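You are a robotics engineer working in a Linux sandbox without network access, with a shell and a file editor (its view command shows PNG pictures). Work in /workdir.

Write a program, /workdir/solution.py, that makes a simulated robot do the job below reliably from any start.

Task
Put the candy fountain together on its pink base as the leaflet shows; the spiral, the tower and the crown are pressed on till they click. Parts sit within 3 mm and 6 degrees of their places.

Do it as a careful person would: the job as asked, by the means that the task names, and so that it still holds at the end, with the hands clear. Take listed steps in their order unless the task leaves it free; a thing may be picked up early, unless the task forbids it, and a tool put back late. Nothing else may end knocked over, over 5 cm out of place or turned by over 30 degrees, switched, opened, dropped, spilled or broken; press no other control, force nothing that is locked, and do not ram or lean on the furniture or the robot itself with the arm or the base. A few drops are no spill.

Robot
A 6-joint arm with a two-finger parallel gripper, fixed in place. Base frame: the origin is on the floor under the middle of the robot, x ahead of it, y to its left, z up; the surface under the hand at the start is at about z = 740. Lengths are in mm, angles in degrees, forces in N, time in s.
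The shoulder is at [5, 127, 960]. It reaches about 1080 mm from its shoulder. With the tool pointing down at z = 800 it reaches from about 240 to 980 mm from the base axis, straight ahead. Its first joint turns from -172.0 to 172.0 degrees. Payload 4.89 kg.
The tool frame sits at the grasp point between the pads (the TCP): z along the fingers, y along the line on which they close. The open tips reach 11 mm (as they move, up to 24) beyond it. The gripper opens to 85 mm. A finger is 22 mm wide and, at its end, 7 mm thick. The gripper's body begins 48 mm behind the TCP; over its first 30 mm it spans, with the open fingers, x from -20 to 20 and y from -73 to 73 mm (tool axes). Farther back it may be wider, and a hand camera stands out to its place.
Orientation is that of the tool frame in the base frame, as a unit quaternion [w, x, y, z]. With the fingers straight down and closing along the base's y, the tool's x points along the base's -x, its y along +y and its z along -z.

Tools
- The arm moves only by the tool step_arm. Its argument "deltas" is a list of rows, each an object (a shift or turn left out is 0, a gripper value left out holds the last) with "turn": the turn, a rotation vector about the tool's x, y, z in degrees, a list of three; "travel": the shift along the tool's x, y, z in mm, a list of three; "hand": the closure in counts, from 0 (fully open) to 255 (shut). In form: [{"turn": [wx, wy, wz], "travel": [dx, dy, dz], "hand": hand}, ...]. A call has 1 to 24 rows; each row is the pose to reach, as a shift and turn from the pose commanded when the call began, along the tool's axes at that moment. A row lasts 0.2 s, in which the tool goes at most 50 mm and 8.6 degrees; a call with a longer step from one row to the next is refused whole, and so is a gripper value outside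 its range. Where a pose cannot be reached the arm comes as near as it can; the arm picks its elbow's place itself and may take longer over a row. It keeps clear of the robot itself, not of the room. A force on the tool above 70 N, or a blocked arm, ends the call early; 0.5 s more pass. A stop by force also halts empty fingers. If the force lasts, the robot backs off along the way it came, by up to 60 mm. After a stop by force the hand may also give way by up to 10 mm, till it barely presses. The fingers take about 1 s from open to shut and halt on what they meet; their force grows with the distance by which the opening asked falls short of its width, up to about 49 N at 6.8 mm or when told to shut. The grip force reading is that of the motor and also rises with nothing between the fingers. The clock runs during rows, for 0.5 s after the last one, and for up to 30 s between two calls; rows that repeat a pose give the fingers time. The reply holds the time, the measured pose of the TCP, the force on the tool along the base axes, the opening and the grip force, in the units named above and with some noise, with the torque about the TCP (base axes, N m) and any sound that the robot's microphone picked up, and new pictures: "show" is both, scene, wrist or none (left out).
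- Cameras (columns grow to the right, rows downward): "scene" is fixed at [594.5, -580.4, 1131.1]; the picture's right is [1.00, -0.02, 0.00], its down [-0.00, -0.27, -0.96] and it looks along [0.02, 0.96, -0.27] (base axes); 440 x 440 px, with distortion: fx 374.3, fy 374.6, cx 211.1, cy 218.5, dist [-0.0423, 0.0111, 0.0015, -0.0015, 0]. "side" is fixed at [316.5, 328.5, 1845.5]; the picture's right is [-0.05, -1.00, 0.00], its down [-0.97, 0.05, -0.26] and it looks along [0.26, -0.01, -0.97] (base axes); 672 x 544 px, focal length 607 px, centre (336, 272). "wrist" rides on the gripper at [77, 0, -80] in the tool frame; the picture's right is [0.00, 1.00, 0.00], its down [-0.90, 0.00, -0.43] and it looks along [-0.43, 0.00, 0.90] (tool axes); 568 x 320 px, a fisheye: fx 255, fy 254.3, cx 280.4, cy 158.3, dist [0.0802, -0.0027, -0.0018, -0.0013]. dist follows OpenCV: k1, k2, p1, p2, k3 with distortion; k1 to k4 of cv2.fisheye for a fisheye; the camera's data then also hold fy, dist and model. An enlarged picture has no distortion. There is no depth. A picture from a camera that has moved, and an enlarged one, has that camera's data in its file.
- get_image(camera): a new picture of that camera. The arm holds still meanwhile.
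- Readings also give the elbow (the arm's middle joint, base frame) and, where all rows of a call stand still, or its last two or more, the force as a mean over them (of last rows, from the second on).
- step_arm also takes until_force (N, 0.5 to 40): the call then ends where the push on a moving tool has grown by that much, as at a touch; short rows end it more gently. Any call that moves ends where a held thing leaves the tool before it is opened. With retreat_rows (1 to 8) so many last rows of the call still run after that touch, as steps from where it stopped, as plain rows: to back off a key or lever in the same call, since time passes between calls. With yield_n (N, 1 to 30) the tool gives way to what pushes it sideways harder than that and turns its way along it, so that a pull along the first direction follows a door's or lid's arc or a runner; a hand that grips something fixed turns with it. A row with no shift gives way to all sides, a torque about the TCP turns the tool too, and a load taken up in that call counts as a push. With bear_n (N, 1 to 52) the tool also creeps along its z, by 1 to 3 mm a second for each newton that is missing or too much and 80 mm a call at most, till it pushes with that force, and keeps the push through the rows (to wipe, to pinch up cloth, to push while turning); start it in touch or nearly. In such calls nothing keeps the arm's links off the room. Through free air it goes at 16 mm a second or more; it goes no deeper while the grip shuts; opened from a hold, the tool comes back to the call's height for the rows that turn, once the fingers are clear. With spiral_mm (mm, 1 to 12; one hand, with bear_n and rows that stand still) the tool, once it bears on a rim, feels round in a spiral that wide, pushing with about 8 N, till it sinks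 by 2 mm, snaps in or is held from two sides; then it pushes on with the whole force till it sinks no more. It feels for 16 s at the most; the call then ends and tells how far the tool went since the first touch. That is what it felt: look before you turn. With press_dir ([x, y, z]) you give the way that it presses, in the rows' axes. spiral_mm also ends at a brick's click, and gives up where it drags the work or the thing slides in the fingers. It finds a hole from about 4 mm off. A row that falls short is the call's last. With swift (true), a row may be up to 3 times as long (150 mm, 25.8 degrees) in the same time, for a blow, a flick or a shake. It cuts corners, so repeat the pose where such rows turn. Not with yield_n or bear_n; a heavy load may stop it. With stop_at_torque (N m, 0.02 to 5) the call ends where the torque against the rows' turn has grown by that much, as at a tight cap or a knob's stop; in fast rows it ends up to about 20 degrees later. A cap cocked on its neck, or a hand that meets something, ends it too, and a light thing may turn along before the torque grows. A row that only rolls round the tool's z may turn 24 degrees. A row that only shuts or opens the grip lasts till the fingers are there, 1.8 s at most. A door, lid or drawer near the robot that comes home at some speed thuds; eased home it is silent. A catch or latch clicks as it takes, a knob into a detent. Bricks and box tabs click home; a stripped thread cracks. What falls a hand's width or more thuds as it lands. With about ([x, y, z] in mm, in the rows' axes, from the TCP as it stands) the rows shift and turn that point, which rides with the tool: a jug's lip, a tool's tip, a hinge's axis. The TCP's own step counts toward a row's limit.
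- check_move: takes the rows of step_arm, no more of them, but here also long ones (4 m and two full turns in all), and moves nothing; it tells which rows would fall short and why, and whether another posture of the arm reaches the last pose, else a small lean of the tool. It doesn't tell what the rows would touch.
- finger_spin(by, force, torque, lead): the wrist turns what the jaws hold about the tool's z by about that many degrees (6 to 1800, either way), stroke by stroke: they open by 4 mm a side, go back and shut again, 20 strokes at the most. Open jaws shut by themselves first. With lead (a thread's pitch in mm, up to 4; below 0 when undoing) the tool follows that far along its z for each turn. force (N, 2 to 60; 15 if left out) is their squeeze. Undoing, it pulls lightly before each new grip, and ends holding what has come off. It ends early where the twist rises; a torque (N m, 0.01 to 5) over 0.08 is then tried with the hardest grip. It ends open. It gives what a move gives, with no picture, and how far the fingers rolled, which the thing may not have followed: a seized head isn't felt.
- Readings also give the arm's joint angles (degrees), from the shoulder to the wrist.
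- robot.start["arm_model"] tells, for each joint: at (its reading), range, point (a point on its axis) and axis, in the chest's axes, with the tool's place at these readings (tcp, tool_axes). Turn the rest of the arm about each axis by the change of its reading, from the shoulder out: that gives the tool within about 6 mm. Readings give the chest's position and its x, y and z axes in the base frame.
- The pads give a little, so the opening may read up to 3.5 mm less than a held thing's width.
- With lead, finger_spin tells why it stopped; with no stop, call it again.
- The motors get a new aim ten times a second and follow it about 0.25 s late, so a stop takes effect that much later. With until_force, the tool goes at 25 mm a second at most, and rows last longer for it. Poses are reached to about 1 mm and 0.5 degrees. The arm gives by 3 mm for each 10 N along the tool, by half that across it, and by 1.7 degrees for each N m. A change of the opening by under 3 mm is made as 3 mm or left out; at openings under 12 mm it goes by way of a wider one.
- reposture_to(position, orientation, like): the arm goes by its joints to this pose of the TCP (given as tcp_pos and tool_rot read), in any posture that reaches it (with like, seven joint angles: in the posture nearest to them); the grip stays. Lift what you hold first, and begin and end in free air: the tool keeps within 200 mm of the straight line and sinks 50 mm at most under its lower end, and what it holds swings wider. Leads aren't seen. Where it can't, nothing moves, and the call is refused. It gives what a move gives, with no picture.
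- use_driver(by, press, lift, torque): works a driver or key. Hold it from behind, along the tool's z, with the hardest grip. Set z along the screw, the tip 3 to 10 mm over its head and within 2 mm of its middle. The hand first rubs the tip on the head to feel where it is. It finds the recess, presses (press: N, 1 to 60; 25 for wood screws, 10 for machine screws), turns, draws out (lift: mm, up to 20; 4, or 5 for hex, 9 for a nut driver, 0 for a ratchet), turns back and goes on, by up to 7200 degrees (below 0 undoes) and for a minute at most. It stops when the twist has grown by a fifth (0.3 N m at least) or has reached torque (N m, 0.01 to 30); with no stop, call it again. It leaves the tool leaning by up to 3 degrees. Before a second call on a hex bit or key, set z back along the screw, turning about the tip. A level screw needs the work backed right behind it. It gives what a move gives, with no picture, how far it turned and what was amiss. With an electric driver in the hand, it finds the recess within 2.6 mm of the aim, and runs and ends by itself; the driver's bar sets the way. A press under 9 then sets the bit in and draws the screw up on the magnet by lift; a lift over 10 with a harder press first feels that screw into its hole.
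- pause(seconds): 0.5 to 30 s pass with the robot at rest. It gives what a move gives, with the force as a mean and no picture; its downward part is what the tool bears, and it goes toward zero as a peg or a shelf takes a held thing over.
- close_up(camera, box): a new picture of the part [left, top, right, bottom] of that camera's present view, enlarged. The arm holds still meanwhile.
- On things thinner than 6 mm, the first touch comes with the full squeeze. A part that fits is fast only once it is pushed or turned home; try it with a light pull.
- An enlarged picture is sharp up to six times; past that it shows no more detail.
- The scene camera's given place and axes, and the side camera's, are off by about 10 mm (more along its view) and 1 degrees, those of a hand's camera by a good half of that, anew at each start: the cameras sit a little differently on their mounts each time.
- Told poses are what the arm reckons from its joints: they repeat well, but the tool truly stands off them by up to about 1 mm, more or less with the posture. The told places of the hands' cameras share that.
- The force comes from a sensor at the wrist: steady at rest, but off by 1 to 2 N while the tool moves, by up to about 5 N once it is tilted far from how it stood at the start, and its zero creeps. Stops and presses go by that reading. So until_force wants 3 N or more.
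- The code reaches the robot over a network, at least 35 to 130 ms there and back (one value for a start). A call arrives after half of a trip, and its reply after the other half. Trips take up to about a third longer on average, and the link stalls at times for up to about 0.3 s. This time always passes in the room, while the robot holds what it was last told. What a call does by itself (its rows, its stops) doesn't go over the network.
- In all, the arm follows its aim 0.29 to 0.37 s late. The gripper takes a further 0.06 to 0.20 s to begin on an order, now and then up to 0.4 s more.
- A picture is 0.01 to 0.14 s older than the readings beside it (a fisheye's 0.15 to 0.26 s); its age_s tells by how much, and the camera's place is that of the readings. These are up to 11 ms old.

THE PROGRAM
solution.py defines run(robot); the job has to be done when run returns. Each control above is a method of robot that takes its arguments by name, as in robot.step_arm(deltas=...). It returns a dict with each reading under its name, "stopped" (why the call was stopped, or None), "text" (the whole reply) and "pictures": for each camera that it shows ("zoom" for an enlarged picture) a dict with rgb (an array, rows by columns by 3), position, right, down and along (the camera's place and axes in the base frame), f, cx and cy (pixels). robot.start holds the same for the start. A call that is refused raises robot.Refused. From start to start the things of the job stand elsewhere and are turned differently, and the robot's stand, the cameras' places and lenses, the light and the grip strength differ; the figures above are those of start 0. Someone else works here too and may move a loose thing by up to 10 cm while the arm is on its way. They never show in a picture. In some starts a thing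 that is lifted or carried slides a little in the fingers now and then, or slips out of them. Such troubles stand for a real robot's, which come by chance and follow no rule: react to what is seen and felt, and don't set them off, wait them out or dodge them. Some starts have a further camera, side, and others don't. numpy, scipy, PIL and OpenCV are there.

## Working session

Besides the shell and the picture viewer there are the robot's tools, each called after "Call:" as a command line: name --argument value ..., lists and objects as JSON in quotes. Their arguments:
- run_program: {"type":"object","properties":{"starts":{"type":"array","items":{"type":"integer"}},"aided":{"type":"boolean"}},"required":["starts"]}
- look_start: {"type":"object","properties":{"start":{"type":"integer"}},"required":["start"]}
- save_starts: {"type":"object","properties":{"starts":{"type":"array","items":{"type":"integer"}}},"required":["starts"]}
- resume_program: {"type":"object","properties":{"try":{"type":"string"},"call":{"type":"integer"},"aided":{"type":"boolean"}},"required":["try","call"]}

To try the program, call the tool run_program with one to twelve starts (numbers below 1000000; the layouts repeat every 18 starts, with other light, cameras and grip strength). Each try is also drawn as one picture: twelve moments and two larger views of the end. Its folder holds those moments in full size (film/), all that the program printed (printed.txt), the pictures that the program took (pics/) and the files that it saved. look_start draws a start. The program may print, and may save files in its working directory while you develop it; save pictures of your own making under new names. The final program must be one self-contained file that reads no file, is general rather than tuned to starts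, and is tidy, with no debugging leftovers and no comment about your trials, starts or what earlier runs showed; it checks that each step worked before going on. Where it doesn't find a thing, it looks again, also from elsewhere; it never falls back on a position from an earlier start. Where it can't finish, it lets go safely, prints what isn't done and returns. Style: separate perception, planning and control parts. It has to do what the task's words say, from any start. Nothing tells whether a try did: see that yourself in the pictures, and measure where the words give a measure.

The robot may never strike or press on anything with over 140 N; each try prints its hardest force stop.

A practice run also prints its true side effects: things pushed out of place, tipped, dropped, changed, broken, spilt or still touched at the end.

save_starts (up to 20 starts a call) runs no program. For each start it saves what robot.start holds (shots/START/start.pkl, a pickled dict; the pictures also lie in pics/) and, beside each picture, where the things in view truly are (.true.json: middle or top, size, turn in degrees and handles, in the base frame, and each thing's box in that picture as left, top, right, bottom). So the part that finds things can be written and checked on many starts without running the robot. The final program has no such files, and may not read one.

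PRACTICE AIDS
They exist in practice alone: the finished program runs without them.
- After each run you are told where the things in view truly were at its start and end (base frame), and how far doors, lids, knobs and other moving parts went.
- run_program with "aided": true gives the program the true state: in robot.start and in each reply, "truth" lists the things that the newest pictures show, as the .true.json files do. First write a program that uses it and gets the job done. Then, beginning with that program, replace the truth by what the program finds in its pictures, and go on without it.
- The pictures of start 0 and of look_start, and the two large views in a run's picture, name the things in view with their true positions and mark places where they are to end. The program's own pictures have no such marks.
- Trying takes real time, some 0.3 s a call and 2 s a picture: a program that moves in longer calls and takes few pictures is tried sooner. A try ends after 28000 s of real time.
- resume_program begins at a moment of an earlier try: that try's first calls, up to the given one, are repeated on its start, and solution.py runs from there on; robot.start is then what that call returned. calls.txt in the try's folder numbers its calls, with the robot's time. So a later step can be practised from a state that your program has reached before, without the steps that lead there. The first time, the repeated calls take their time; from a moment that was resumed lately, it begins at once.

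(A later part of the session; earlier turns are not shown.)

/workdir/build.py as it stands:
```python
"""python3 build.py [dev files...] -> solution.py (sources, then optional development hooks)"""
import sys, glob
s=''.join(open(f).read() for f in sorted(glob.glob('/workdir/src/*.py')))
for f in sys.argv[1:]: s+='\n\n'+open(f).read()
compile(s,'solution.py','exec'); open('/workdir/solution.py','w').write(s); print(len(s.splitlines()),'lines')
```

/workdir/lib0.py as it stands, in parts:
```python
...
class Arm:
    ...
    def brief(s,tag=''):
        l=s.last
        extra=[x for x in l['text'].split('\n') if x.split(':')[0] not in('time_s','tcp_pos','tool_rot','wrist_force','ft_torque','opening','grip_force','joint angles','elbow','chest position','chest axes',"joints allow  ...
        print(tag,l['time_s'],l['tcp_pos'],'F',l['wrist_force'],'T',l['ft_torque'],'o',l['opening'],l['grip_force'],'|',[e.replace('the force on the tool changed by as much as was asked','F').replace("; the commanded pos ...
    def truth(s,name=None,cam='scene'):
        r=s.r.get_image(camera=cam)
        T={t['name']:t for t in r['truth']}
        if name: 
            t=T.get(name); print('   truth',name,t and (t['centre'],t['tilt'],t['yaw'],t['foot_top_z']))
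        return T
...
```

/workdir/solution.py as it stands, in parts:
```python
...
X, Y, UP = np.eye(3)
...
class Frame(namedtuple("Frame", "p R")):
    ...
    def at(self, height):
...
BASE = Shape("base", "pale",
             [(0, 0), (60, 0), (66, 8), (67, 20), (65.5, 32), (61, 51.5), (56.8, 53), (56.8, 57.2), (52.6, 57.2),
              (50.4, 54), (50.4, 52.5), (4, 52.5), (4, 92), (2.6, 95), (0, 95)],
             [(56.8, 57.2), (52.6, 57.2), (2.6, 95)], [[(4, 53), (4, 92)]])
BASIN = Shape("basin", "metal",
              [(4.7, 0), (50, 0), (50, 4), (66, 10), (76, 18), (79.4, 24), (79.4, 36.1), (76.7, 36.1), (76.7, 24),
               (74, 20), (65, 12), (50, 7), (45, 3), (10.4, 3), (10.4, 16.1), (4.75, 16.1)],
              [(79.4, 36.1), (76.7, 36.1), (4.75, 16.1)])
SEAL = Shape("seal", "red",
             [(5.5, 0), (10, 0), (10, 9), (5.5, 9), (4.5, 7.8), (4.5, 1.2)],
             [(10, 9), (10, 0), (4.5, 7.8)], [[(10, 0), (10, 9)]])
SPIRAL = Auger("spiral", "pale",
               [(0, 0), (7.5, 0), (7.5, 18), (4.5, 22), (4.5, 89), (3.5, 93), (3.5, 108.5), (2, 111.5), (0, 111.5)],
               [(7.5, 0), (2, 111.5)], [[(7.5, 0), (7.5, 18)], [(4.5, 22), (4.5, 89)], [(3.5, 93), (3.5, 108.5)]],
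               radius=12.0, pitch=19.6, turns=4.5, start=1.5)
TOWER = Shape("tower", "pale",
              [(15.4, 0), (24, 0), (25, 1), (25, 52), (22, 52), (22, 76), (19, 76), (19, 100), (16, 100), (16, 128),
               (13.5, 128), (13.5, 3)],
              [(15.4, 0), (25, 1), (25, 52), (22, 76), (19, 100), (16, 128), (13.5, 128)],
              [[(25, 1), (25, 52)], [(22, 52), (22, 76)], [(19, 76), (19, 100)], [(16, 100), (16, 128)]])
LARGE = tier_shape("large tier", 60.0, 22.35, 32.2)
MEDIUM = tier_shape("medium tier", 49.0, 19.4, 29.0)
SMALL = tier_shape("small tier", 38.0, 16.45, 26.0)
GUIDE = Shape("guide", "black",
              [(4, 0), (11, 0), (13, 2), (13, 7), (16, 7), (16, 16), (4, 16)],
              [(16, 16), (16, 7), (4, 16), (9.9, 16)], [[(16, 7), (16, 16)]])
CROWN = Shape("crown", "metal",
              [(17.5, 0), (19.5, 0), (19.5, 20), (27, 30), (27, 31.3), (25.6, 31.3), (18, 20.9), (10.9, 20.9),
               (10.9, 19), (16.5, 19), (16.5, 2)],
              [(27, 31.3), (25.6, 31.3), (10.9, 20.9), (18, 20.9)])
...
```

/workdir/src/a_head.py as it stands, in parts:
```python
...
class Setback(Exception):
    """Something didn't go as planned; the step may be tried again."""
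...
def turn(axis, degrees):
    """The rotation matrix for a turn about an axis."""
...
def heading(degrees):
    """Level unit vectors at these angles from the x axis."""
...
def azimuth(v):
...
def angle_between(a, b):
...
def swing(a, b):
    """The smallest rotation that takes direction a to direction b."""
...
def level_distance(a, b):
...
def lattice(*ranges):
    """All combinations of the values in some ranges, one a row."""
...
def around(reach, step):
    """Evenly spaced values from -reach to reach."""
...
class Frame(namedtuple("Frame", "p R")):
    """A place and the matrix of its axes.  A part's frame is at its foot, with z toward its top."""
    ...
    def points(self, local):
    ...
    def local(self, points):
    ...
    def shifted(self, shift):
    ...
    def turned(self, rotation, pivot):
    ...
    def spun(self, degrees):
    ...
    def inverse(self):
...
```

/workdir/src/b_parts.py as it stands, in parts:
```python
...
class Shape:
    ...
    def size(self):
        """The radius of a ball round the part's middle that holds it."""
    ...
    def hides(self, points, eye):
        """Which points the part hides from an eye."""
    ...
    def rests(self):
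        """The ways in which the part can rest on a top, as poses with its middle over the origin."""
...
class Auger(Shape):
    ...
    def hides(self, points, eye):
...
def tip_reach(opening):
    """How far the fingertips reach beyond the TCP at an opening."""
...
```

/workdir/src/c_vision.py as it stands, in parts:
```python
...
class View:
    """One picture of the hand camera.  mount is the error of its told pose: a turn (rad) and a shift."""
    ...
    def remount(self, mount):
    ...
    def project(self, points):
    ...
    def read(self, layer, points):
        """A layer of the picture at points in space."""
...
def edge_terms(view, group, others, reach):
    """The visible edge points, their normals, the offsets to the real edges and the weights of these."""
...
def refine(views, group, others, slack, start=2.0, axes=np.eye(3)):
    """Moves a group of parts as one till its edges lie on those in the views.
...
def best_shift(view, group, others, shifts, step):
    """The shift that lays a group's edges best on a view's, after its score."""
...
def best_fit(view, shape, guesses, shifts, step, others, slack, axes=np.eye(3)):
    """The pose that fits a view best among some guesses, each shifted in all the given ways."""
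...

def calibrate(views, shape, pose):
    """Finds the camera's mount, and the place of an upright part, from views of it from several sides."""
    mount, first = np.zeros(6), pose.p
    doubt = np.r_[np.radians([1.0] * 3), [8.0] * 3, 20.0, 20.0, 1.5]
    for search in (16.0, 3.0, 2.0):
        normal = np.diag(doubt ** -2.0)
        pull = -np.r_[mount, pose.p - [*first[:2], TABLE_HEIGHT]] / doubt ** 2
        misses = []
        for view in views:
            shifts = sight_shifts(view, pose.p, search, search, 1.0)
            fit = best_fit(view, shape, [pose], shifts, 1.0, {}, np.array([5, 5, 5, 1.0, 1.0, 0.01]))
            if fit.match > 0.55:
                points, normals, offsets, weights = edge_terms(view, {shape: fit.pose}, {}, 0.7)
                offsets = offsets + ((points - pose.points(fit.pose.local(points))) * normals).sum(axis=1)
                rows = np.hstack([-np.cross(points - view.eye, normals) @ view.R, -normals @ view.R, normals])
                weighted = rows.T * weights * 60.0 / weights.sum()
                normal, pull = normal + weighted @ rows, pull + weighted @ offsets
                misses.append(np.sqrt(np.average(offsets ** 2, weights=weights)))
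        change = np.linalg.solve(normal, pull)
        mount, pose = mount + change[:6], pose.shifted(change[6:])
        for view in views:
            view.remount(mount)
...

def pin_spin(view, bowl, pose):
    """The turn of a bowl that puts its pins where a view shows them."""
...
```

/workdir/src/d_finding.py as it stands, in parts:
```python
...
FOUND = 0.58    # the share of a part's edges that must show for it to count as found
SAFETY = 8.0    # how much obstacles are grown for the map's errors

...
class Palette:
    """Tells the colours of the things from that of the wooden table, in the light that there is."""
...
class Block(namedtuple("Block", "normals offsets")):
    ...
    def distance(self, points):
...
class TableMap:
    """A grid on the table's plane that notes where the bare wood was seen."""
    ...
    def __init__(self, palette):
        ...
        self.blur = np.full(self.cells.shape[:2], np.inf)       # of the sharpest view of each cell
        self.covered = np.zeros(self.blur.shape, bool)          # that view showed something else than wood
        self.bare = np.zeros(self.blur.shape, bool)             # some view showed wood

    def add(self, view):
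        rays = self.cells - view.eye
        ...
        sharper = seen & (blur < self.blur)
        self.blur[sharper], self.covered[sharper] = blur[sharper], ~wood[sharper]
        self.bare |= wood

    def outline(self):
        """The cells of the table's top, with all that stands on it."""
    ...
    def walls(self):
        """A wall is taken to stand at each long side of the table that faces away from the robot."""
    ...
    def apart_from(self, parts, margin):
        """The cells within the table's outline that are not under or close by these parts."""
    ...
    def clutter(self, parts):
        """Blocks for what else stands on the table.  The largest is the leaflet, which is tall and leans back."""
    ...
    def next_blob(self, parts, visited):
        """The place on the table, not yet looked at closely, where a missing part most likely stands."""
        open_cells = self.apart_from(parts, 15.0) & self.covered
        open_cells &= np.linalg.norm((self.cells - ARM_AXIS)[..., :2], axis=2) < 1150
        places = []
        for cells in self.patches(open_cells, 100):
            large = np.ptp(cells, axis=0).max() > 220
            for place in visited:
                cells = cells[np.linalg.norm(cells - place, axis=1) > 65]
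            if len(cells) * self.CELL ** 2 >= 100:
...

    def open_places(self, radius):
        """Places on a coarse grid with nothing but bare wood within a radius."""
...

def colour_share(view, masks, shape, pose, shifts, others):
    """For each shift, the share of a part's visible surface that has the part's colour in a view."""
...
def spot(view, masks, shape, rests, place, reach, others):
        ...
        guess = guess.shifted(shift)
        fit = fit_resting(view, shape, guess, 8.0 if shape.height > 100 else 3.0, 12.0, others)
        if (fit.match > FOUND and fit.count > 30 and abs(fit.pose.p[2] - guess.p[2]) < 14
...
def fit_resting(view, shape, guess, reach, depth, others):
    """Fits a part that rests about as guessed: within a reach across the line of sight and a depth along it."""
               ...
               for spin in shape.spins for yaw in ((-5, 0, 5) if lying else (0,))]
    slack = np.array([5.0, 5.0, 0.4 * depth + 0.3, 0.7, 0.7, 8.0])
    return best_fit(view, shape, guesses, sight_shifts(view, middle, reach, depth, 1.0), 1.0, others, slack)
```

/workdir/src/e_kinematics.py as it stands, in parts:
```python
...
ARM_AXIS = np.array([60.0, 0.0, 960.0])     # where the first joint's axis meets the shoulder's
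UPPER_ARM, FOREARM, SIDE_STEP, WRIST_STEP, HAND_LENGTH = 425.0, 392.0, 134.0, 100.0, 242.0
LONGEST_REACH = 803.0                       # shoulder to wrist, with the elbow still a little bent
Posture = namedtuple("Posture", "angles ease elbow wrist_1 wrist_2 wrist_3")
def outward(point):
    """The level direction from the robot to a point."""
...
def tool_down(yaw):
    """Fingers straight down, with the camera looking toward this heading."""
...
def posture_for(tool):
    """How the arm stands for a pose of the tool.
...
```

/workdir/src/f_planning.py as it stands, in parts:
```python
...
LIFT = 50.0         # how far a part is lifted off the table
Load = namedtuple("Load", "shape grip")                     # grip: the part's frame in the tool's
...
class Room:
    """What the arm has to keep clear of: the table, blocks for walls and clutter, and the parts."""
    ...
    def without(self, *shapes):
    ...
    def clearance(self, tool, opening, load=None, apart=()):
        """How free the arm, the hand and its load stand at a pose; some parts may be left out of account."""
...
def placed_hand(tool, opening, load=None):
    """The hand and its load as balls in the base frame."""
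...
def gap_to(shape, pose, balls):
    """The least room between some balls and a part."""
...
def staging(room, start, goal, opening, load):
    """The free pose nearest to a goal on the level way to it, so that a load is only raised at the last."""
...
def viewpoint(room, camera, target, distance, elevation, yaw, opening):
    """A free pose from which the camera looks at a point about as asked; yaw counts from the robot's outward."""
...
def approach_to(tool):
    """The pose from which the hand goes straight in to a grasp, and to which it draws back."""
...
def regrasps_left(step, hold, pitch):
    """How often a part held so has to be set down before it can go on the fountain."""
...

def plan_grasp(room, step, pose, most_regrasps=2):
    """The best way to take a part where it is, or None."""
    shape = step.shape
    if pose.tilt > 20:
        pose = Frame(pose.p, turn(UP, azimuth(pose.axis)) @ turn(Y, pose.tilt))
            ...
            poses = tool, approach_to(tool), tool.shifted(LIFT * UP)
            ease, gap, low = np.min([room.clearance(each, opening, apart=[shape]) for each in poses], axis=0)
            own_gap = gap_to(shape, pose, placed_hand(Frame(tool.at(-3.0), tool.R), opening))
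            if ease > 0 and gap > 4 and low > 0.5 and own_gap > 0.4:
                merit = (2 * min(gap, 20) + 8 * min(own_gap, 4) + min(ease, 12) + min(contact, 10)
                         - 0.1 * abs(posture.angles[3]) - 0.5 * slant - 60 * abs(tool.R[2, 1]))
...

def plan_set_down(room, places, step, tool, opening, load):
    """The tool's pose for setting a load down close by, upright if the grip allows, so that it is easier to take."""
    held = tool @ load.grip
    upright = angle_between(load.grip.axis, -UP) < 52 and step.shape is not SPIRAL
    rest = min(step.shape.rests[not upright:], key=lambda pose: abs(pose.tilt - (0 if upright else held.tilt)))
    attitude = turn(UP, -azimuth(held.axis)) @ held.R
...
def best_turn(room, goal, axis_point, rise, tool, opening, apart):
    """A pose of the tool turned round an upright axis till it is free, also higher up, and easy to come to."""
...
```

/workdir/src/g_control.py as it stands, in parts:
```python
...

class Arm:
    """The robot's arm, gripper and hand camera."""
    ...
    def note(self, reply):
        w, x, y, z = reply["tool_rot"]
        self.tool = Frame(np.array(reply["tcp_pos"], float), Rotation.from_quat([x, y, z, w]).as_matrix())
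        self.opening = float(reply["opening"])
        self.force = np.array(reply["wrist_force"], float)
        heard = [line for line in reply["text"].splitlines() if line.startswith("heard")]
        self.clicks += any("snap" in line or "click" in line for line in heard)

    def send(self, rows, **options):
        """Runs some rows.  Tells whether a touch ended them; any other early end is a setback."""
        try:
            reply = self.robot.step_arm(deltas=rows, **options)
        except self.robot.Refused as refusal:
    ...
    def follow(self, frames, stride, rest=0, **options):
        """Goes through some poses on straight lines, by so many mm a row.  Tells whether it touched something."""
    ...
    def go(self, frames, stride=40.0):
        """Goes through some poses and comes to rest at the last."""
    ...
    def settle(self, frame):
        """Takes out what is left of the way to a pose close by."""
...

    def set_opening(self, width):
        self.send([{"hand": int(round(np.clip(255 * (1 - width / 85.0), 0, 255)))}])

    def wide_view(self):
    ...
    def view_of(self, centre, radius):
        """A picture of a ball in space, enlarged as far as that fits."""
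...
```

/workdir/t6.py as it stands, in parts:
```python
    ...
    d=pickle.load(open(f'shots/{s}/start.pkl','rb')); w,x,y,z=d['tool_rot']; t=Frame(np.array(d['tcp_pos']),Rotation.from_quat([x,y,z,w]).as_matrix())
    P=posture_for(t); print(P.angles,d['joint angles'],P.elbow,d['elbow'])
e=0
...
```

```bash
cd /workdir && python3 - <<'E'
s=open('src/f_planning.py').read()
s=s.replace('''    upright = angle_between(load.grip.axis, -UP) < 52 and step.shape is not SPIRAL
    rest = min(step.shape.rests[not upright:], key=''','''    upright = angle_between(load.grip.axis, -UP) < 52
    rest = min(step.shape.rests, key=''')
s=s.replace('''def plan_grasp(room, step, pose, most_regrasps=2):
    """The best way to take a part where it is, or None."""
    shape = step.shape
''','''def plan_grasp(room, step, pose, most_regrasps=2, carriers=()):
    """The best way to take a part where it is, or None.  The fingers may come close to the parts that carry it."""
    close = {**{shape: room.parts[shape] for shape in carriers}, step.shape: pose}
''')
s=s.replace('''room.clearance(each, opening, apart=[shape]) for each in poses], axis=0)
            own_gap = gap_to(shape, pose, placed_hand(Frame(tool.at(-3.0), tool.R), opening))
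''','''room.clearance(each, opening, apart=close) for each in poses], axis=0)
            hand = placed_hand(Frame(tool.at(-3.0), tool.R), opening)
            own_gap = min(gap_to(*part, hand) for part in close.items())
''')
open('src/f_planning.py','w').write(s)

s=open('src/d_finding.py').read()
s=s.replace('''        self.covered = np.zeros(self.blur.shape, bool)          # that view''','''        self.eyes = np.zeros(self.cells.shape)                  # where that view was taken from
        self.covered = np.zeros(self.blur.shape, bool)          # that view''')
s=s.replace('''        self.blur[sharper], self.covered[sharper] = blur[sharper], ~wood[sharper]
''','''        self.blur[sharper], self.eyes[sharper], self.covered[sharper] = blur[sharper], view.eye, ~wood[sharper]
''')
s=s.replace('''        open_cells &= np.linalg.norm((self.cells - ARM_AXIS)[..., :2], axis=2) < 1150
''','''        open_cells &= np.linalg.norm((self.cells - ARM_AXIS)[..., :2], axis=2) < 1150
        behind = np.zeros(open_cells.shape, bool)
        for shape, pose in parts.items():
            behind[open_cells] |= shape.hides(pose.local(self.cells[open_cells]), pose.local(self.eyes[open_cells]))
        open_cells &= ~ndimage.binary_dilation(behind, iterations=3)
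''')
a=s.index('    def open_places'); b=s.index('def colour_share')
s=s[:a]+'''    def open_places(self, parts):
        """Places on a coarse grid where the table is bare, but for these parts, and its edge is not near."""
        inside = ndimage.binary_erosion(self.outline(), iterations=14)
        unknown = ndimage.binary_dilation(self.apart_from(parts, 12.0) & ~self.bare, iterations=8)
        return self.cells[::6, ::6][(inside & ~unknown)[::6, ::6]]


'''+s[b:]
s=s.replace('''    slack = np.array([5.0, 5.0, 0.4 * depth + 0.3, 0.7, 0.7, 8.0])''','''    slack = np.array([5.0, 5.0, 0.4 * depth + 0.6, 0.7, 0.7, 8.0])''')
s+='''

def ways_to_rest(shape, usual_only):
    """How a part is looked for on the table: as it is laid out, or in any way in which it can rest."""
    on_peg = [shape.rests[0].shifted(PEG_TOP * UP)] if shape is SPIRAL else []
    usual = on_peg or [shape.rests[1 if shape is TOWER else 0]]
    return usual if usual_only else on_peg + shape.rests


def at_rest(shape, pose, table):
    """The pose in which a part that is about so truly rests on the table."""
    height = pose.at(shape.height / 2)[2] - table
    rest = min(ways_to_rest(shape, False),
               key=lambda rest: abs(rest.tilt - pose.tilt) + 0.5 * abs(rest.at(shape.height / 2)[2] - height))
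    rest = Frame(pose.at(shape.height / 2) * [1, 1, 0] + table * UP, turn(UP, azimuth(pose.axis))) @ rest
    return Frame(rest.p, swing(pose.axis, rest.axis) @ pose.R)


def fit_held(view, shape, grip, others):
    """Fits a part in the fingers, which may have slid between the pads."""
    tool = view.tool
    pose, pads = tool @ grip, tool.at(tip_reach(view.opening) - 4.0)
    kept = best_fit(view, shape, [pose], np.zeros((1, 3)), 0.7, others, np.array([1, 0.5, 1, 0.5, 1, 3.0]), tool.R)
    guesses = [pose.turned(turn(tool.R[:, 1], angle), pads) for angle in around(15.0, 3.0)]
    shifts = lattice(around(5.0, 1.0), [0.0], around(8.0, 1.0)) @ tool.R.T
    slid = best_fit(view, shape, guesses, shifts, 1.0, others, np.array([2, 0.5, 2, 0.5, 3, 3.0]), tool.R)
    return slid if slid.match > kept.match + 0.06 else kept


def fit_group(view, group, others, reach):
    """Fits upright parts that stand on one another and may have been shifted together within a reach."""
    step = 1.0 if reach < 20 else 2.0
    _, shift = best_shift(view, group, others, lattice(around(reach, step), around(reach, step), [0.0]), step)
    group = {shape: pose.shifted(shift) for shape, pose in group.items()}
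    return refine([view], group, others, np.array([3, 3, 0.4, 0.01, 0.01, 0.01]), 1.5 * step + 0.5)


def fit_on_axis(view, shape, seat, highest, others):
    """Fits a part that is threaded on the fountain: at its seat, or up to some height over it and maybe cocked."""
    home = best_fit(view, shape, [seat.spun(spin) for spin in shape.spins], lattice(*[around(1.0, 1.0)] * 3), 1.0,
                    others, np.array([1, 1, 1.5, 1.5, 1.5, 8.0]))
    leans = [np.eye(3)] + [turn(heading(way), lean) for way in range(0, 360, 45) for lean in (5, 10, 16)]
    middle = seat.at(shape.height / 2)
    guesses = [home.pose.turned(lean, middle) for lean in leans]
    shifts = lattice(around(3.0, 1.5), around(3.0, 1.5), np.arange(0.0, highest, 1.5))
    raised = best_fit(view, shape, guesses, shifts, 1.5, others, np.array([2, 2, 2, 4, 4, 8.0]))
    return raised if raised.match > home.match + 0.06 else home
'''
open('src/d_finding.py','w').write(s)

s=open('src/g_control.py').read()
s=s.replace('''    def set_opening(self, width):''','''    def feel(self, frame, stride):
        """Moves toward a pose, and stops at a touch.  Tells whether there was one."""
        return self.follow([frame], stride, rest=1, until_force=TOUCH)

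    def bear_down(self, force, **options):
        self.send([{}] * 12, bear_n=force, press_dir=(-self.tool.R[2]).tolist(), **options)

    def relax(self, unloaded):
        """Eases off till the upward force is about what it was with the tool unloaded."""
        for _ in range(4):
            if self.force[2] - unloaded > 2.5:
                self.send([{"travel": (GIVE * (self.force[2] - unloaded) * self.tool.R[2]).tolist()}] * 2)

    def set_opening(self, width):''')
s=s.replace('''class Arm:''','''TOUCH = 4.0     # the force that counts as a touch
GIVE = 0.28     # how far the arm gives for each N
WIDE = 85.0     # the widest opening


class Arm:''').replace("width / 85.0","width / WIDE")
s+='''

class Worker:
    """The arm in its room: it travels, looks, and takes up and lets go of parts."""

    def __init__(self, robot):
        self.arm, self.room, self.load = Arm(robot), Room(), None

    @property
    def held(self):
        """The pose of the part in the fingers."""
        return self.arm.tool @ self.load.grip

    def travel(self, goal):
        self.arm.go(route(self.room, self.arm.tool, goal, self.arm.opening, self.load))

    def face(self, target, distance, elevation=65.0, yaw=0.0):
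        """Points the camera at a place, with the fingers out of its way."""
        self.travel(viewpoint(self.room, self.arm.camera, target, distance, elevation, yaw, WIDE))
        if self.arm.opening < WIDE - 3:
            self.arm.set_opening(WIDE)

    def view_of_part(self, shape, pose, margin=8.0):
        return self.arm.view_of(pose.at(shape.height / 2), shape.size + margin)

    def grip(self, shape, hold, tool, lift):
        """From the approach pose, goes in round a part, shuts the fingers on it and lifts it."""
        arm = self.arm
        arm.settle(approach_to(tool))
        if arm.feel(tool, 4.0):
            if np.linalg.norm(arm.tool.p - tool.p) > 3.0:
                arm.go([approach_to(tool)], 10.0)
                raise Setback(f"the fingers met something on their way to the {shape.name}")
            tool = Frame(arm.tool.at(-1.0), tool.R)
        arm.settle(tool)
        arm.set_opening(hold.ask)
        if not -3.5 < arm.opening - hold.width < 2.5:
            arm.set_opening(hold.width + 2 * hold.play)
            arm.go([approach_to(tool)], 10.0)
            raise Setback(f"the fingers didn't close on the {shape.name}")
        self.load = Load(shape, arm.tool.inverse @ self.room.parts.pop(shape))
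        arm.go([arm.tool.shifted(lift * UP)], 8.0)

    def check_grip(self):
        """Looks how the load sits in the fingers now."""
        shape, grip = self.load
        fit = fit_held(self.view_of_part(shape, self.held), shape, grip, self.room.parts)
        if fit.match < HELD:
            raise Setback(f"the {shape.name} doesn't show in the fingers as it should")
        self.load = Load(shape, self.arm.tool.inverse @ fit.pose)

    def let_go(self, play):
        self.room.parts[self.load.shape] = self.held
        self.load = None
        self.arm.set_opening(self.arm.opening + 2 * play)

    def set_down(self, step, places):
        """Puts the load down on a free part of the table."""
        arm, shape = self.arm, step.shape
        goal = plan_set_down(self.room, places, step, arm.tool, arm.opening, self.load)
        self.travel(goal.shifted(25.0 * UP))
        self.check_grip()
        rest = at_rest(shape, goal @ self.load.grip, self.room.table)
        rest = rest.shifted((self.room.table - rest.points(shape.bulk)[:, 2].min()) * UP)
        goal = rest @ self.load.grip.inverse
        arm.settle(goal.shifted(20.0 * UP))
        arm.feel(goal.shifted(-3.0 * UP), 2.0)
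        if arm.tool.p[2] > goal.p[2] + 5.0:
            arm.go([goal.shifted(LIFT * UP)], 10.0)
            raise Setback(f"something is in the way of the {shape.name} on the table")
        self.let_go(7.0)
        arm.go([approach_to(arm.tool)], 8.0)
'''
open('src/g_control.py','w').write(s)
s=open('src/d_finding.py').read()
s=s.replace('''SAFETY = 8.0 ''','''HELD = 0.42     # the same for a part that is known to be close to where it is looked for
SAFETY = 8.0 ''')
open('src/d_finding.py','w').write(s)
E
cat > src/h_job.py <<'E'


# ======================================================================================
# The job
# ======================================================================================

SHAPES = (BASE, BASIN, LARGE, MEDIUM, SMALL, TOWER, CROWN, SPIRAL, GUIDE, SEAL)     # as they are looked for
CALIBRATION_VIEWS = ((280, 65, 120), (270, 65, 70), (230, 80, 10), (380, 70, 30), (230, 55, 0), (250, 45, -35),
                     (270, 65, -70), (280, 65, -120))       # distance, elevation and yaw
ACTIONS = 14        # the most that is done for one step of the leaflet, with all that is tried again
HOVER = 12.0        # how far over the fountain's top a part is lined up


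class Scout:
    """Finds the parts on the table and keeps the room up to date."""

    def __init__(self, worker):
        self.worker, self.arm, self.room = worker, worker.arm, worker.room
        self.palette = self.map = self.places = None
        self.sightings = {}

    def survey(self):
        """Maps the table from where the hand starts, finds the parts and calibrates the camera."""
        start, views = self.arm.tool, []
        for yaw in (-65, 0, 65):
            self.worker.travel(Frame(start.p, tool_down(azimuth(outward(start.p)) + yaw)))
            views.append(self.arm.wide_view())
        self.palette = Palette(views)
        self.map = TableMap(self.palette)
        for view in views:
            self.map.add(view)
        self.update_blocks()
        self.look_over()
        self.update_blocks()
        self.search(SHAPES, usual_only=True, also=self.update_blocks)
        if BASE not in self.room.parts:
            raise Setback("the fountain's base wasn't found")
        self.calibrate()
        self.update_blocks()
        self.places = self.map.open_places(self.room.parts)

    def update_blocks(self):
        self.room.blocks = self.map.walls() + self.map.clutter(self.room.parts)

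    def look_over(self):
        """Adds views from high over the table to the map."""
        cells = self.map.cells[self.map.outline()]
        middle = azimuth(outward(cells[np.linalg.norm(cells - ARM_AXIS, axis=1) < 1000].mean(axis=0)))
        for side in (25, 0, -25):
            self.worker.face(ARM_AXIS * [1, 1, 0] + 760 * heading(middle + side) + self.room.table * UP, 520)
            self.map.add(self.arm.wide_view())

    def search(self, shapes, usual_only, also=lambda: None):
        """Looks closely at what the map can't account for, till these parts are found."""
        visited = []
        while len(visited) < 25 and (missing := [shape for shape in shapes if shape not in self.room.parts]):
            place = self.map.next_blob(self.room.parts, visited)
            if place is None:
                return
            visited.append(place)
            try:
                self.scan(place, missing, usual_only)
            except Setback:
                continue
            also()

    def scan(self, place, shapes, usual_only):
        """Looks for some parts round a place on the table."""
        place = place * [1, 1, 0] + self.room.table * UP
        self.worker.face(place, 300)
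        view = self.arm.view_of(place + 15 * UP, 150)
        self.map.add(view)
        masks = self.palette.masks(view)
        for shape in shapes:
            others = self.room.without(*((PEG,) if shape is SPIRAL else ()))
            fit = spot(view, masks, shape, ways_to_rest(shape, usual_only), place, 110, others)
            if fit:
                closer = self.worker.view_of_part(shape, fit.pose, 15.0)
                fit = fit_resting(closer, shape, fit.pose, 2.0, 4.0, others)
                if fit.match > FOUND:
                    self.sightings[shape] = closer
                    self.note(shape, fit.pose)

    def note(self, shape, pose):
        """Enters a part that rests on the table in the room."""
        self.room.parts[shape] = pose
        if shape is SPIRAL and pose.tilt < 20 and pose.p[2] > self.room.table + 3:
            self.room.parts[PEG] = Frame(pose.p * [1, 1, 0] + self.room.table * UP, np.eye(3))

    def calibrate(self):
        """Measures the camera's mount and the table's height at the base, then fits all parts anew."""
        base, views = Frame(self.room.parts[BASE].p, np.eye(3)), []
        for outlook in CALIBRATION_VIEWS:
            self.worker.face(base.at(60), *outlook)
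            views.append(self.arm.view_of(base.at(60), 85))
        mount, base, misses = calibrate(views, BASE, base)
        if len(misses) < 5 or np.median(misses) > 0.6:
            raise Setback("the views of the base don't agree")
        self.arm.mount, self.room.table, self.room.parts[BASE] = mount, base.p[2], base
        for shape, view in self.sightings.items():
            view.remount(mount)
            if shape is not BASE:
                guess = self.room.parts[shape]
                fit = fit_resting(view, shape, guess, 20.0, 20.0, {})
                self.note(shape, at_rest(shape, fit.pose, self.room.table))

    def refit(self, shape):
        """Fits a part on the table in a picture from where the hand is.  Tells whether it is still about there."""
        guess = at_rest(shape, self.room.parts[shape], self.room.table)
        view = self.worker.view_of_part(shape, guess)
        fit = fit_resting(view, shape, guess, 6.0, 0.0, self.room.without(shape))
        if fit.match > FOUND:
            self.note(shape, fit.pose)
        return fit.match > FOUND

    def locate(self, shape):
        """Makes sure where a part is on the table: where it was last, round there, or anywhere."""
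        if shape in self.room.parts:
            place = self.room.parts[shape].at(shape.height / 2)
            self.worker.face(place, 210 + 1.2 * shape.size)
            if not self.refit(shape):
                del self.room.parts[shape]
                self.scan(place, [shape], usual_only=False)
        if shape not in self.room.parts:
            outline_map, self.map = self.map, self.map.renewed()
            self.look_over()
            self.search([shape], usual_only=False)
        if shape not in self.room.parts:
            raise Setback(f"the {shape.name} wasn't found")
        if shape is BASIN and self.room.parts[BASIN].tilt < 20:
            pose = self.room.parts[BASIN]
            self.room.parts[BASIN] = pose.spun(pin_spin(self.arm.view_of(pose.at(10), 45), BASIN, pose))


class Assembly:
    """Works through the leaflet's steps."""

    def __init__(self, robot):
        self.worker = Worker(robot)
        self.arm, self.room, self.scout = self.worker.arm, self.worker.room, Scout(self.worker)
        self.built = [BASE]

    @property
    def top(self):
        """The height of the fountain's highest point."""
        return max(self.room.parts[shape].at(shape.height)[2] for shape in self.built)

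    def seat(self, step):
        """The pose of a part once it is home."""
        foot = [*self.room.parts[step.host].p[:2], self.room.parts[BASE].p[2] + step.seat]
        return Frame(np.array(foot), np.eye(3))

    def over_fountain(self, pose):
        return level_distance(pose.p, self.room.parts[BASE].p) < 70

    def refit_fountain(self, reach):
        """Fits the fountain in a picture from where the hand is.  Tells whether it shows as expected."""
        group = {shape: self.room.parts[shape] for shape in self.built}
        others = self.room.without(*self.built)
        if self.worker.load:
            others[self.worker.load.shape] = self.worker.held
        middle = self.room.parts[BASE].at(0.3 * (self.top - self.room.table) + 55)
        view = self.arm.view_of(middle, 95 + reach)
        group, match, count = fit_group(view, group, others, reach)
        if match > HELD and count > 50:
            self.room.parts.update(group)
        return match > HELD or count <= 50

    def inspect(self, step):
        """Looks at the fountain, and where on it a step's part is.  Tells whether it is there."""
        shape, believed = step.shape, self.room.parts.get(step.shape)
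        self.worker.face(self.seat(step).at(shape.height / 2), 200 + shape.size, 55)
        if not (self.refit_fountain(4.0) or self.refit_fountain(110.0)):
            raise Setback("the fountain doesn't show as it should")
        seat = self.seat(step)
        highest = self.top - seat.p[2] + 3
        rise = np.clip(believed.p[2] - seat.p[2], 0, highest) if believed else highest
        view = self.worker.view_of_part(shape, seat.shifted(rise / 2 * UP), 12 + rise / 2)
        fit = fit_on_axis(view, shape, seat, min(rise + 12, highest), self.room.without(shape))
        if fit.match > HELD:
            self.room.parts[shape] = fit.pose
        return fit.match > HELD

    def take(self, step):
        """Takes a part up.  Tells whether it can go on the fountain as it is held."""
        shape, pose = step.shape, self.room.parts[step.shape]
        carriers = self.built if self.over_fountain(pose) else []
        grasp = plan_grasp(self.room, step, pose, carriers=carriers)
        if not grasp:
            raise Setback(f"the fingers can't get at the {shape.name}")
        tool, hold = grasp.tool, grasp.hold
        self.arm.set_opening(hold.width + 2 * hold.play)
        self.worker.travel(approach_to(tool))
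        if not carriers:
            if not self.scout.refit(shape):
                raise Setback(f"the {shape.name} is no longer where it was")
            tool = carried_along(tool, hold, pose, self.room.parts[shape])
        self.worker.grip(shape, hold, tool, self.top + HOVER - pose.p[2] if carriers else LIFT)
        return regrasps_left(step, hold, grasp.pitch) == 0

    def tool_at_seat(self, step):
        """The tool's pose that has the load home, and turned as it is now."""
        held = self.worker.held
        return Frame(self.seat(step).p, swing(held.axis, UP) @ held.R) @ self.worker.load.grip.inverse

    def bring_over(self, step):
        """Carries the load low to the fountain's side, and from there up over it."""
        arm, worker, seat = self.arm, self.worker, self.seat(step)
        rise = self.top + HOVER - seat.p[2]
        goal = best_turn(self.room, self.tool_at_seat(step), seat.p, rise, arm.tool, arm.opening, self.built)
        goal = goal.shifted(rise * UP)
        if not self.over_fountain(worker.held):
            worker.travel(staging(self.room, arm.tool, goal, arm.opening, worker.load))
        worker.travel(goal)

    def thread(self, step):
        """Lowers the load on the fountain as far as it goes without force."""
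        arm = self.arm
        for search in (0, 0, 3, 5):
            self.worker.check_grip()
            if not self.refit_fountain(4.0):
                raise Setback("the fountain isn't where it was")
            goal = self.tool_at_seat(step)
            lowest = goal.shifted(max(-2.5, self.top - PALM + 3 - goal.p[2]) * UP)
            arm.settle(goal.shifted((arm.tool.p[2] - goal.p[2]) * UP))
            arm.feel(lowest, 2.5)
            if search and arm.tool.p[2] - goal.p[2] > step.let_go:
                unloaded = arm.force[2]
                arm.bear_down(8.0, spiral_mm=search)
                arm.relax(unloaded)
                arm.feel(Frame(np.r_[arm.tool.p[:2], lowest.p[2]], goal.R), 2.5)
            if arm.tool.p[2] - goal.p[2] <= step.let_go:
                return
            arm.go([arm.tool.shifted(8.0 * UP)], 4.0)
        raise Setback(f"the {step.shape.name} doesn't go down on the fountain")

    def put_on(self, step):
        """Puts the load on the fountain, pushes it as far as the grip allows and lets it go."""
        arm = self.arm
        self.bring_over(step)
        unloaded = arm.force[2]
        self.thread(step)
        if step.push:
            straight = angle_between(self.worker.load.grip.axis, -UP) < 10
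            arm.bear_down(step.push if straight else TOUCH)
        arm.relax(unloaded)
        self.worker.let_go(step.holds[0].play)
        self.draw_up(approach_to(arm.tool))

    def draw_up(self, back):
        """Draws the hand back to a pose and up over the fountain."""
        top = max(pose.at(shape.height)[2] for shape, pose in self.room.parts.items() if self.over_fountain(pose))
        self.arm.go([back, back.shifted(max(top + 50 - back.p[2], 0) * UP)], 10.0)

    def press_home(self, step):
        """Presses a part down with the fingertips, harder and harder till it is home."""
        arm, pose, press = self.arm, self.room.parts[step.shape], step.press
        seated = self.seat(step).p[2] + press.height + tip_reach(press.opening)
        tool = Frame(pose.at(press.height) + tip_reach(press.opening) * UP + press.offset * Y, tool_down(0))
        rise = max(self.top - pose.at(press.height)[2], 0) + 20
        tool = best_turn(self.room, tool, pose.at(press.height), rise, arm.tool, press.opening,
                         [*self.built, step.shape])
        arm.set_opening(press.opening)
        self.worker.travel(tool.shifted(rise * UP))
        arm.settle(tool.shifted(rise * UP))
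        unloaded, clicks = arm.force[2], arm.clicks
        arm.feel(tool.shifted(-3.0 * UP), 2.0)
        if abs(arm.tool.p[2] - tool.p[2]) > 4.0:
            self.draw_up(arm.tool)
            raise Setback(f"the fingertips didn't meet the {step.shape.name} where it was seen")
        for force in (15, 24, 32, 40, 50, 50):
            arm.bear_down(force)
            if arm.clicks > clicks or (not step.clicks and arm.tool.p[2] < seated + 0.8):
                break
        arm.relax(unloaded)
        self.room.parts[step.shape] = pose.shifted(min(arm.tool.p[2] - tool.p[2], 0) * UP)
        self.draw_up(arm.tool)

    def do(self, step):
        """Looks where a step's part is and does what is next for it, till it is home.  Tells whether it is."""
        shape, clicks, pressed = step.shape, self.arm.clicks, False
        for _ in range(ACTIONS):
            try:
                if self.worker.load:
                    self.worker.set_down(step, self.scout.places)
                if shape in self.room.parts and self.over_fountain(self.room.parts[shape]) and self.inspect(step):
                    pose = self.room.parts[shape]
                    off = pose.p - self.seat(step).p
                    centred = np.hypot(*off[:2]) < 2.5 and pose.tilt < 5
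                    if centred and abs(off[2]) < 2 and (not step.clicks or self.arm.clicks > clicks or pressed):
                        self.room.parts[shape] = Frame(pose.p, swing(pose.axis, UP) @ pose.R)
                        self.built.append(shape)
                        return True
                    if centred and step.press and off[2] < step.let_go + 2:
                        self.press_home(step)
                        pressed = True
                        continue
                else:
                    self.scout.locate(shape)
                if self.take(step):
                    self.put_on(step)
            except Setback as setback:
                print(f"{shape.name}: {setback}")
                self.recover(step)
        return False

    def recover(self, step):
        """Gets the hand free after a setback, with its load if it still has one."""
        arm, worker = self.arm, self.worker
        if worker.load and arm.dropped:
            pose = worker.held
            worker.let_go(5.0)
            if not self.over_fountain(pose):
                self.room.parts[step.shape] = at_rest(step.shape, pose, self.room.table)
        if level_distance(arm.tool.p, self.room.parts[BASE].p) < 70:
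            foot = worker.held.p[2] if worker.load else arm.tool.p[2] - 40
            arm.go([arm.tool.shifted(max(self.top + HOVER - foot, 0) * UP)], 8.0)


def run(robot):
    assembly = Assembly(robot)
    assembly.scout.survey()
    for step in STEPS:
        if not assembly.do(step):
            print("Not done:", step.shape.name)
            return
    print("The fountain is put together.")
E
python3 - <<'E'
s=open('src/f_planning.py').read()
s=s.replace('''def plan_set_down(''','''def carried_along(tool, hold, old, new):
    """A grasp's pose, corrected for a resting part's newly measured pose."""
    middle = np.mean(hold.band)
    yaw = azimuth(new.axis) - azimuth(old.axis) if 20 < old.tilt < 160 else 0.0
    return tool.turned(turn(UP, yaw), old.at(middle)).shifted(new.at(middle) - old.at(middle))


def plan_set_down(''')
open('src/f_planning.py','w').write(s)
s=open('src/g_control.py').read()
s=s.replace('''WIDE = 85.0     # the widest opening
''','''WIDE = 85.0     # the widest opening
PALM = 48.0     # how far behind the TCP the gripper's body begins
''')
s=s.replace('''        self.clicks += any(''','''        self.dropped = "left the tool" in (reply.get("stopped") or "")
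        self.clicks += any(''')
open('src/g_control.py','w').write(s)
s=open('src/d_finding.py').read()
s=s.replace('''    def add(self, view):''','''    def forget(self):
        """Lets new views count over all earlier ones."""
        self.blur[np.isfinite(self.blur)] = 12.0
        self.covered[:] = False

    def add(self, view):''')
open('src/d_finding.py','w').write(s)
s=open('src/h_job.py').read()
s=s.replace("            outline_map, self.map = self.map, self.map.renewed()\n","            self.map.forget()\n")
open('src/h_job.py','w').write(s)
E
cat > x_hook.py <<'E'
# ---------------- development hook ----------------
import time as _time, pickle as _pickle, traceback as _tb
np.set_printoptions(precision=1,suppress=True,linewidth=200)
_log=open('log.txt','w'); _S={'t':0,'n':0,'v':0,'truth':{},'t0':_time.time(),'depth':0,'w':None}
_NAMES={'base':'fountain base','basin':'fountain basin','seal':'spindle seal','spiral':'spiral feeder','tower':'fountain tower','guide':'spiral guide','crown':'fountain crown'}
def _L(*a): print(f"[{_S['n']:3d} {_S['t']:5.0f}s]",*a,file=_log,flush=True)
class _Spy:
    def __init__(s,r): s.r=r; s.start=r.start; s.Refused=r.Refused
    def __getattr__(s,k):
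        f=getattr(s.r,k)
        def g(**kw):
            rep=f(**kw); _S['n']+=1; _S['t']=rep.get('time_s',_S['t'])
            for t in rep.get('truth') or []:
                o=_S['truth'].get(t['name']); _S['truth'][t['name']]=t
                if o and np.linalg.norm(np.subtract(o['centre'],t['centre']))>15 and t['foot_top_z'][0]<755 and o['foot_top_z'][0]<755: _L('  ~truth moved',t['name'],o['centre'],'->',t['centre'],t['tilt'])
            if k=='step_arm':
                ex=[x for x in rep['text'].split('\n') if x.split(':')[0] not in('time_s','tcp_pos','tool_rot','wrist_force','ft_torque','opening','grip_force','joint angles','elbow','chest position','chest axes',"joints allow a turn about the tool's z of",'mean force','truth') and x.strip()]
                opt={a:b for a,b in kw.items() if a not in('deltas','press_dir')}
                if opt or ex or 'hand' in kw['deltas'][0]:
                    _L('   arm',opt or kw['deltas'][0].get('hand',''),np.array(rep['tcp_pos']),'F',np.array(rep['wrist_force']),'o',rep['opening'],'|'.join(ex).replace('the force on the tool changed by as much as was asked','TOUCH').replace("; the commanded pose now lies on the row's line, as far along as the tool got",'')[:300])
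            return rep
        return g
def _ov(view,group,others,text):
    im=np.asarray(view.picture['rgb'])[:,:,::-1].astype(np.uint8).copy()
    P,N,o,w=edge_terms(view,group,others,0.7)
    if len(P):
        for u,ww in zip(view.project(P),w): cv2.circle(im,(int(u[0]*16),int(u[1]*16)),18,(0,255,0) if ww>0.4 else (255,0,255),-1,cv2.LINE_AA,4)
    cv2.putText(im,text,(3,im.shape[0]-8),0,0.7,(0,255,255),2)
    cv2.imwrite(f"o{view.id:03d}_{text.split()[1]}.jpg",im)
_vi=View.__init__
def _vinit(s,picture,mount,tool,opening):
    _vi(s,picture,mount,tool,opening); _S['v']+=1; s.id=_S['v']
    w=_S['w']
    _pickle.dump({'pic':{**picture,'rgb':cv2.imencode('.png',np.asarray(picture['rgb']))[1]},'p':tool.p,'R':tool.R,'opening':opening,'mount':mount,'call':_S['n'],'truth':dict(_S['truth']),
        'parts':{k.name:tuple(v) for k,v in w.room.parts.items()},'load':w.load and (w.load.shape.name,tuple(w.load.grip)),'table':w.room.table},open(f'v{s.id:03d}.pkl','wb'))
View.__init__=_vinit
def _tr(shape,pose):
    t=_S['truth'].get(_NAMES.get(shape.name,shape.name))
    return f"err {pose.at(shape.height/2)-t['centre']} tt {t['tilt']}" if t else ''
def _fitlog(name,oi):
    f=globals()[name]
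    def g(view,shape,*a,**k):
        _S['depth']+=1; r=f(view,shape,*a,**k); _S['depth']-=1
        if _S['depth']==0 and r:
            ex=''
            if name=='fit_held':
                gr=view.tool.inverse@r.pose; ex=f"slid {gr.at(shape.height)-a[0].at(shape.height)} {angle_between(gr.axis,a[0].axis):.1f}deg"
            if name=='fit_on_axis': ex=f"off {r.pose.p-a[0].p}"
            _L(f"  v{view.id} {name} {shape.name} m={r.match:.2f} n={r.count} {r.pose.p} tilt {r.pose.tilt:.1f}",ex,_tr(shape,r.pose))
            _ov(view,{shape:r.pose},a[oi],f"v{view.id} {shape.name.split()[0]} {r.match:.2f}")
        return r
    globals()[name]=g
for _n in ('fit_resting','fit_held','fit_on_axis'): _fitlog(_n,-1)
_spot=spot
def spot(view,masks,shape,*a):
    _S['depth']+=1; r=_spot(view,masks,shape,*a); _S['depth']-=1
    if r: _L(f"  v{view.id} spot {shape.name} m={r.match:.2f} n={r.count} {r.pose.p} tilt {r.pose.tilt:.0f}")
    return r
_fg=fit_group
def fit_group(view,group,others,reach):
    g,m,c=_fg(view,group,others,reach); _L(f"  v{view.id} group m={m:.2f} n={c} shift {g[BASE].p-group[BASE].p}"); _ov(view,g,others,f"v{view.id} group {m:.2f}"); return g,m,c
_cal=calibrate
def calibrate(*a):
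    r=_cal(*a); _L('  calibrate',np.degrees(r[0][:3]).round(2).tolist(),r[0][3:],r[1].p,np.round(r[2],2).tolist()); return r
_route=route
def route(room,start,goal,opening,load=None):
    t=_time.time(); r=_route(room,start,goal,opening,load); t=_time.time()-t
    c=np.array([room.clearance(f,opening,load) for f in r]).min(axis=0)
    if t>1 or c[1]<15: _L(f"  route {len(r)} nodes {t:.1f}s min ease/gap/low {c} to {goal.p}")
    return r
_pg=plan_grasp
def plan_grasp(room,step,pose,*a,**k):
    t=_time.time(); r=_pg(room,step,pose,*a,**k)
    if not a: _L(f"  grasp {r and (r.hold.width,r.pitch,r.tool.p,posture_for(r.tool).angles)} {_time.time()-t:.1f}s")
    return r
def _trace(cls,name):
    f=getattr(cls,name)
    def g(s,*a,**k):
        _L(name,*[x.shape.name if isinstance(x,Step) else x.name if isinstance(x,Shape) else x for x in a if isinstance(x,(Step,Shape,np.ndarray)) and np.size(x if isinstance(x,np.ndarray) else 0)<4])
        try: return f(s,*a,**k)
        except Setback as e: _L('!! SETBACK in',name,e); raise
    setattr(cls,name,g)
for _c,_ns in ((Scout,'scan locate look_over'),(Assembly,'do take put_on press_home recover inspect'),(Worker,'set_down')):
    for _n in _ns.split(): _trace(_c,_n)
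def _mapimg(M,room,name):
    im=np.zeros(M.blur.shape+(3,),np.uint8); im[np.isfinite(M.blur)]=60; im[M.bare]=(40,90,140); o=M.outline(); im[o&M.covered]=(170,170,170); im[o&~M.bare&np.isfinite(M.blur)]=(255,255,255)
    for b in room.blocks: im[np.abs(b.distance(M.cells.reshape(-1,3)+UP*10)).reshape(o.shape)<3]=(0,0,255)
    for sh,p in room.parts.items():
        c=((p.at(sh.height/2)-M.cells[0,0])/M.CELL); cv2.circle(im,(int(c[1]),int(c[0])),int(sh.radius/M.CELL),(0,200,0),1)
    cv2.circle(im,(280,280),5,(0,255,0),-1); cv2.imwrite(name,im[::-1,::-1])
_ub=Scout.update_blocks
def _ubw(s):
    _ub(s); _S['m']=_S.get('m',0)+1; _mapimg(s.map,s.room,f"map{_S['m']:02d}.png")
Scout.update_blocks=_ubw
_wi=Worker.__init__
def _winit(s,robot): _wi(s,robot); _S['w']=s
Worker.__init__=_winit
_run=run
def run(robot):
    try: _run(_Spy(robot))
    except Exception: _L(_tb.format_exc()); raise
    finally: _L('real time',round(_time.time()-_S['t0']),'cpu',round(_time.process_time()),'views',_S['v'])
E
python3 build.py x_hook.py
```

```text
1768 lines
```

```bash
cd /workdir && cat > t10.py <<'E'
from dev import *
import sys
N={'fountain base':BASE,'fountain basin':BASIN,'spindle seal':SEAL,'spiral feeder':SPIRAL,'fountain tower':TOWER,'large tier':LARGE,'medium tier':MEDIUM,'small tier':SMALL,'spiral guide':GUIDE,'fountain crown':CROWN}
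def room_of(s):
    T={}
    for f in glob.glob(f'shots/{s}/pics/*.true.json'):
        for t in json.load(open(f))['things']: T[t['name']]=t
    room=Room()
    for k,sh in N.items():
        t=T[k]; c=np.r_[t['centre'][:2],740]
        room.parts[sh]=Frame(c,turn(UP,t['yaw']))@ways_to_rest(sh,True)[0]
    room.parts[PEG]=Frame(room.parts[SPIRAL].p-12*UP,np.eye(3))
    return room
if __name__=='__main__':
  for s in map(int,sys.argv[1:]):
    room=room_of(s); b=room.parts[BASE].p
    places=lattice(around(1000,30),around(1000,30),[740]); places=places[np.linalg.norm(places-b,axis=1)<400]
    cam=Frame(np.array([77,0,-80.]),np.array([[0,1,0],[-.903,0,-.43],[-.43,0,.903]]).T)
    for step in STEPS:
        t=time.time(); pose=room.parts[step.shape]; g=plan_grasp(room,step,pose); t1=time.time()-t
        if not g: print(s,step.shape.name,'NO GRASP'); continue
        t=time.time(); v=viewpoint(room,cam,pose.at(10),250,65,0,85); r=route(room,v,approach_to(g.tool),g.hold.width+14); t2=time.time()-t
        msg=''
        n=regrasps_left(step,g.hold,g.pitch)
        load=Load(step.shape,g.tool.inverse@room.parts.pop(step.shape))
        if n:
            t=time.time(); goal=plan_set_down(room,places,step,g.tool.shifted(50*UP),g.hold.width,load)
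            r2=route(room,g.tool.shifted(50*UP),goal.shifted(25*UP),g.hold.width,load)
            msg=f'set down {(goal@load.grip).p} tilt {(goal@load.grip).tilt:.0f} ang {posture_for(goal).angles} {len(r2)} {time.time()-t:.1f}s'
        if n or t1+t2>1: print(s,step.shape.name,g.hold.width,g.pitch,posture_for(g.tool).angles,f'{t1:.1f} {t2:.1f} {len(r)}',msg)
E
python3 t10.py 0 2 5 8 14 13
```

```text
0 tower 44 -90 [ 55.21   0.    90.   -19.79] 0.8 0.0 4 set down [422.   634.57 765.  ] tilt 90 ang [ 54.35   0.    90.   -65.65] 5 0.5s
2 tower 44 -90 [ 60.99 -19.86  92.39 -83.42] 0.5 0.0 8 set down [439.03 648.86 765.  ] tilt 90 ang [ 54.92 -19.93  91.68 -85.38] 9 0.3s
2 large tier 51 -15 [ 14.87 -14.98  89.19  -3.03] 0.4 0.0 2 set down [750. 330. 740.] tilt 0 ang [ 14.41 -14.63  86.64 -12.65] 6 0.2s
5 tower 32 -90 [45.27  0.   90.    1.27] 0.8 0.0 6 set down [468.89 663.03 765.  ] tilt 90 ang [ 40.75  -0.    90.   120.75] 12 0.6s
5 crown 39 -30 [ 16.42 -29.97  88.71  -2.23] 0.2 0.0 2 set down [750. 330. 740.] tilt 0 ang [ 14.01 -29.7   85.54  -7.76] 10 0.1s
8 tower 50 -120 [ 59.02 -29.86  93.01   5.22] 0.5 0.0 3 set down [340.97 731.14 765.  ] tilt 90 ang [ 65.93   9.01 118.74 108.25] 11 0.2s
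14 basin 20.8 -45 [ -0.23 -41.11  69.8  -21.59] 0.1 0.0 4 set down [720. 150. 740.] tilt 0 ang [ -8.7  -37.55  63.1  -30.48] 15 1.9s
14 tower 38 45 [  4.68 -14.8  133.    68.82] 0.2 0.0 10 set down [810.  -0. 740.] tilt 0 ang [  3.23  -6.73 134.6  -99.53] 17 0.1s
14 large tier 51 -15 [-21.18 -14.98  90.73   2.72] 0.3 0.0 2 set down [840.   0. 740.] tilt 0 ang [ -9.02 -14.74  92.81  10.56] 10 3.4s
14 crown 39 -30 [-33.   -29.97  91.5    2.6 ] 0.2 0.0 2 set down [ 750. -330.  740.] tilt 0 ang [-41.65 -24.11  71.59 -35.21] 10 0.1s
13 seal 20 15 [-62.52  14.41  94.22 -15.99] 0.7 0.0 3 set down [ 480. -570.  740.] tilt 0 ang [-63.19  14.54  93.71 -14.02] 2 0.4s
13 tower 38 45 [-46.72 -12.01  46.3  -72.89] 0.2 0.0 8 set down [ 750. -330.  740.] tilt 0 ang [-49.59  -0.41  45.    90.58] 17 0.1s
```

```bash
cd /workdir && python3 - <<'E'
s=open('src/f_planning.py').read()
s=s.replace('''            if ease > 0 and gap > 4 and low > 0.5 and own_gap > 0.4:
''','''            shut_gap = gap_to(step.shape, pose, placed_hand(tool, hold.width + 3))
            if ease > 0 and gap > 4 and low > 0.5 and own_gap > 0.4 and shut_gap > -0.3:
''')
open('src/f_planning.py','w').write(s)
E
sed -i 's/LONGEST_REACH = 803.0 /LONGEST_REACH = 810.0 /' src/e_kinematics.py; python3 t10.py 2 5 14 && python3 build.py x_hook.py
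```

```text
2 tower 50 -105 [ 54.65 -10.17  75.11 -89.33] 0.5 0.0 9 set down [422.   634.57 765.  ] tilt 90 ang [ 48.41 -14.21  78.9  -71.52] 9 0.2s
5 tower 32 -90 [45.27  0.   90.    1.27] 0.8 0.0 6 set down [468.89 663.03 765.  ] tilt 90 ang [ 40.75  -0.    90.   120.75] 12 0.6s
5 crown 39 -30 [ 16.42 -29.97  88.71  -2.23] 0.2 0.0 2 set down [750. 330. 740.] tilt 0 ang [ 14.01 -29.7   85.54  -7.76] 10 0.1s
14 basin 20.8 -45 [ -3.31 -31.44  55.97 -42.47] 0.1 0.0 5 set down [720. 150. 740.] tilt 0 ang [-10.89 -32.35  56.82 -40.83] 15 2.0s
14 tower 38 45 [  4.68 -14.8  133.    68.82] 0.2 0.0 10 set down [810.  -0. 740.] tilt 0 ang [  3.23  -6.73 134.6  -99.53] 17 0.1s
14 large tier 51 -15 [-21.18 -14.98  90.73   2.72] 0.4 0.0 2 set down [840.   0. 740.] tilt 0 ang [ -9.02 -14.74  92.81  10.56] 10 3.3s
14 crown 39 -30 [-33.   -29.97  91.5    2.6 ] 0.2 0.0 2 set down [ 750. -330.  740.] tilt 0 ang [-41.65 -24.11  71.59 -35.21] 10 0.1s
1769 lines
```

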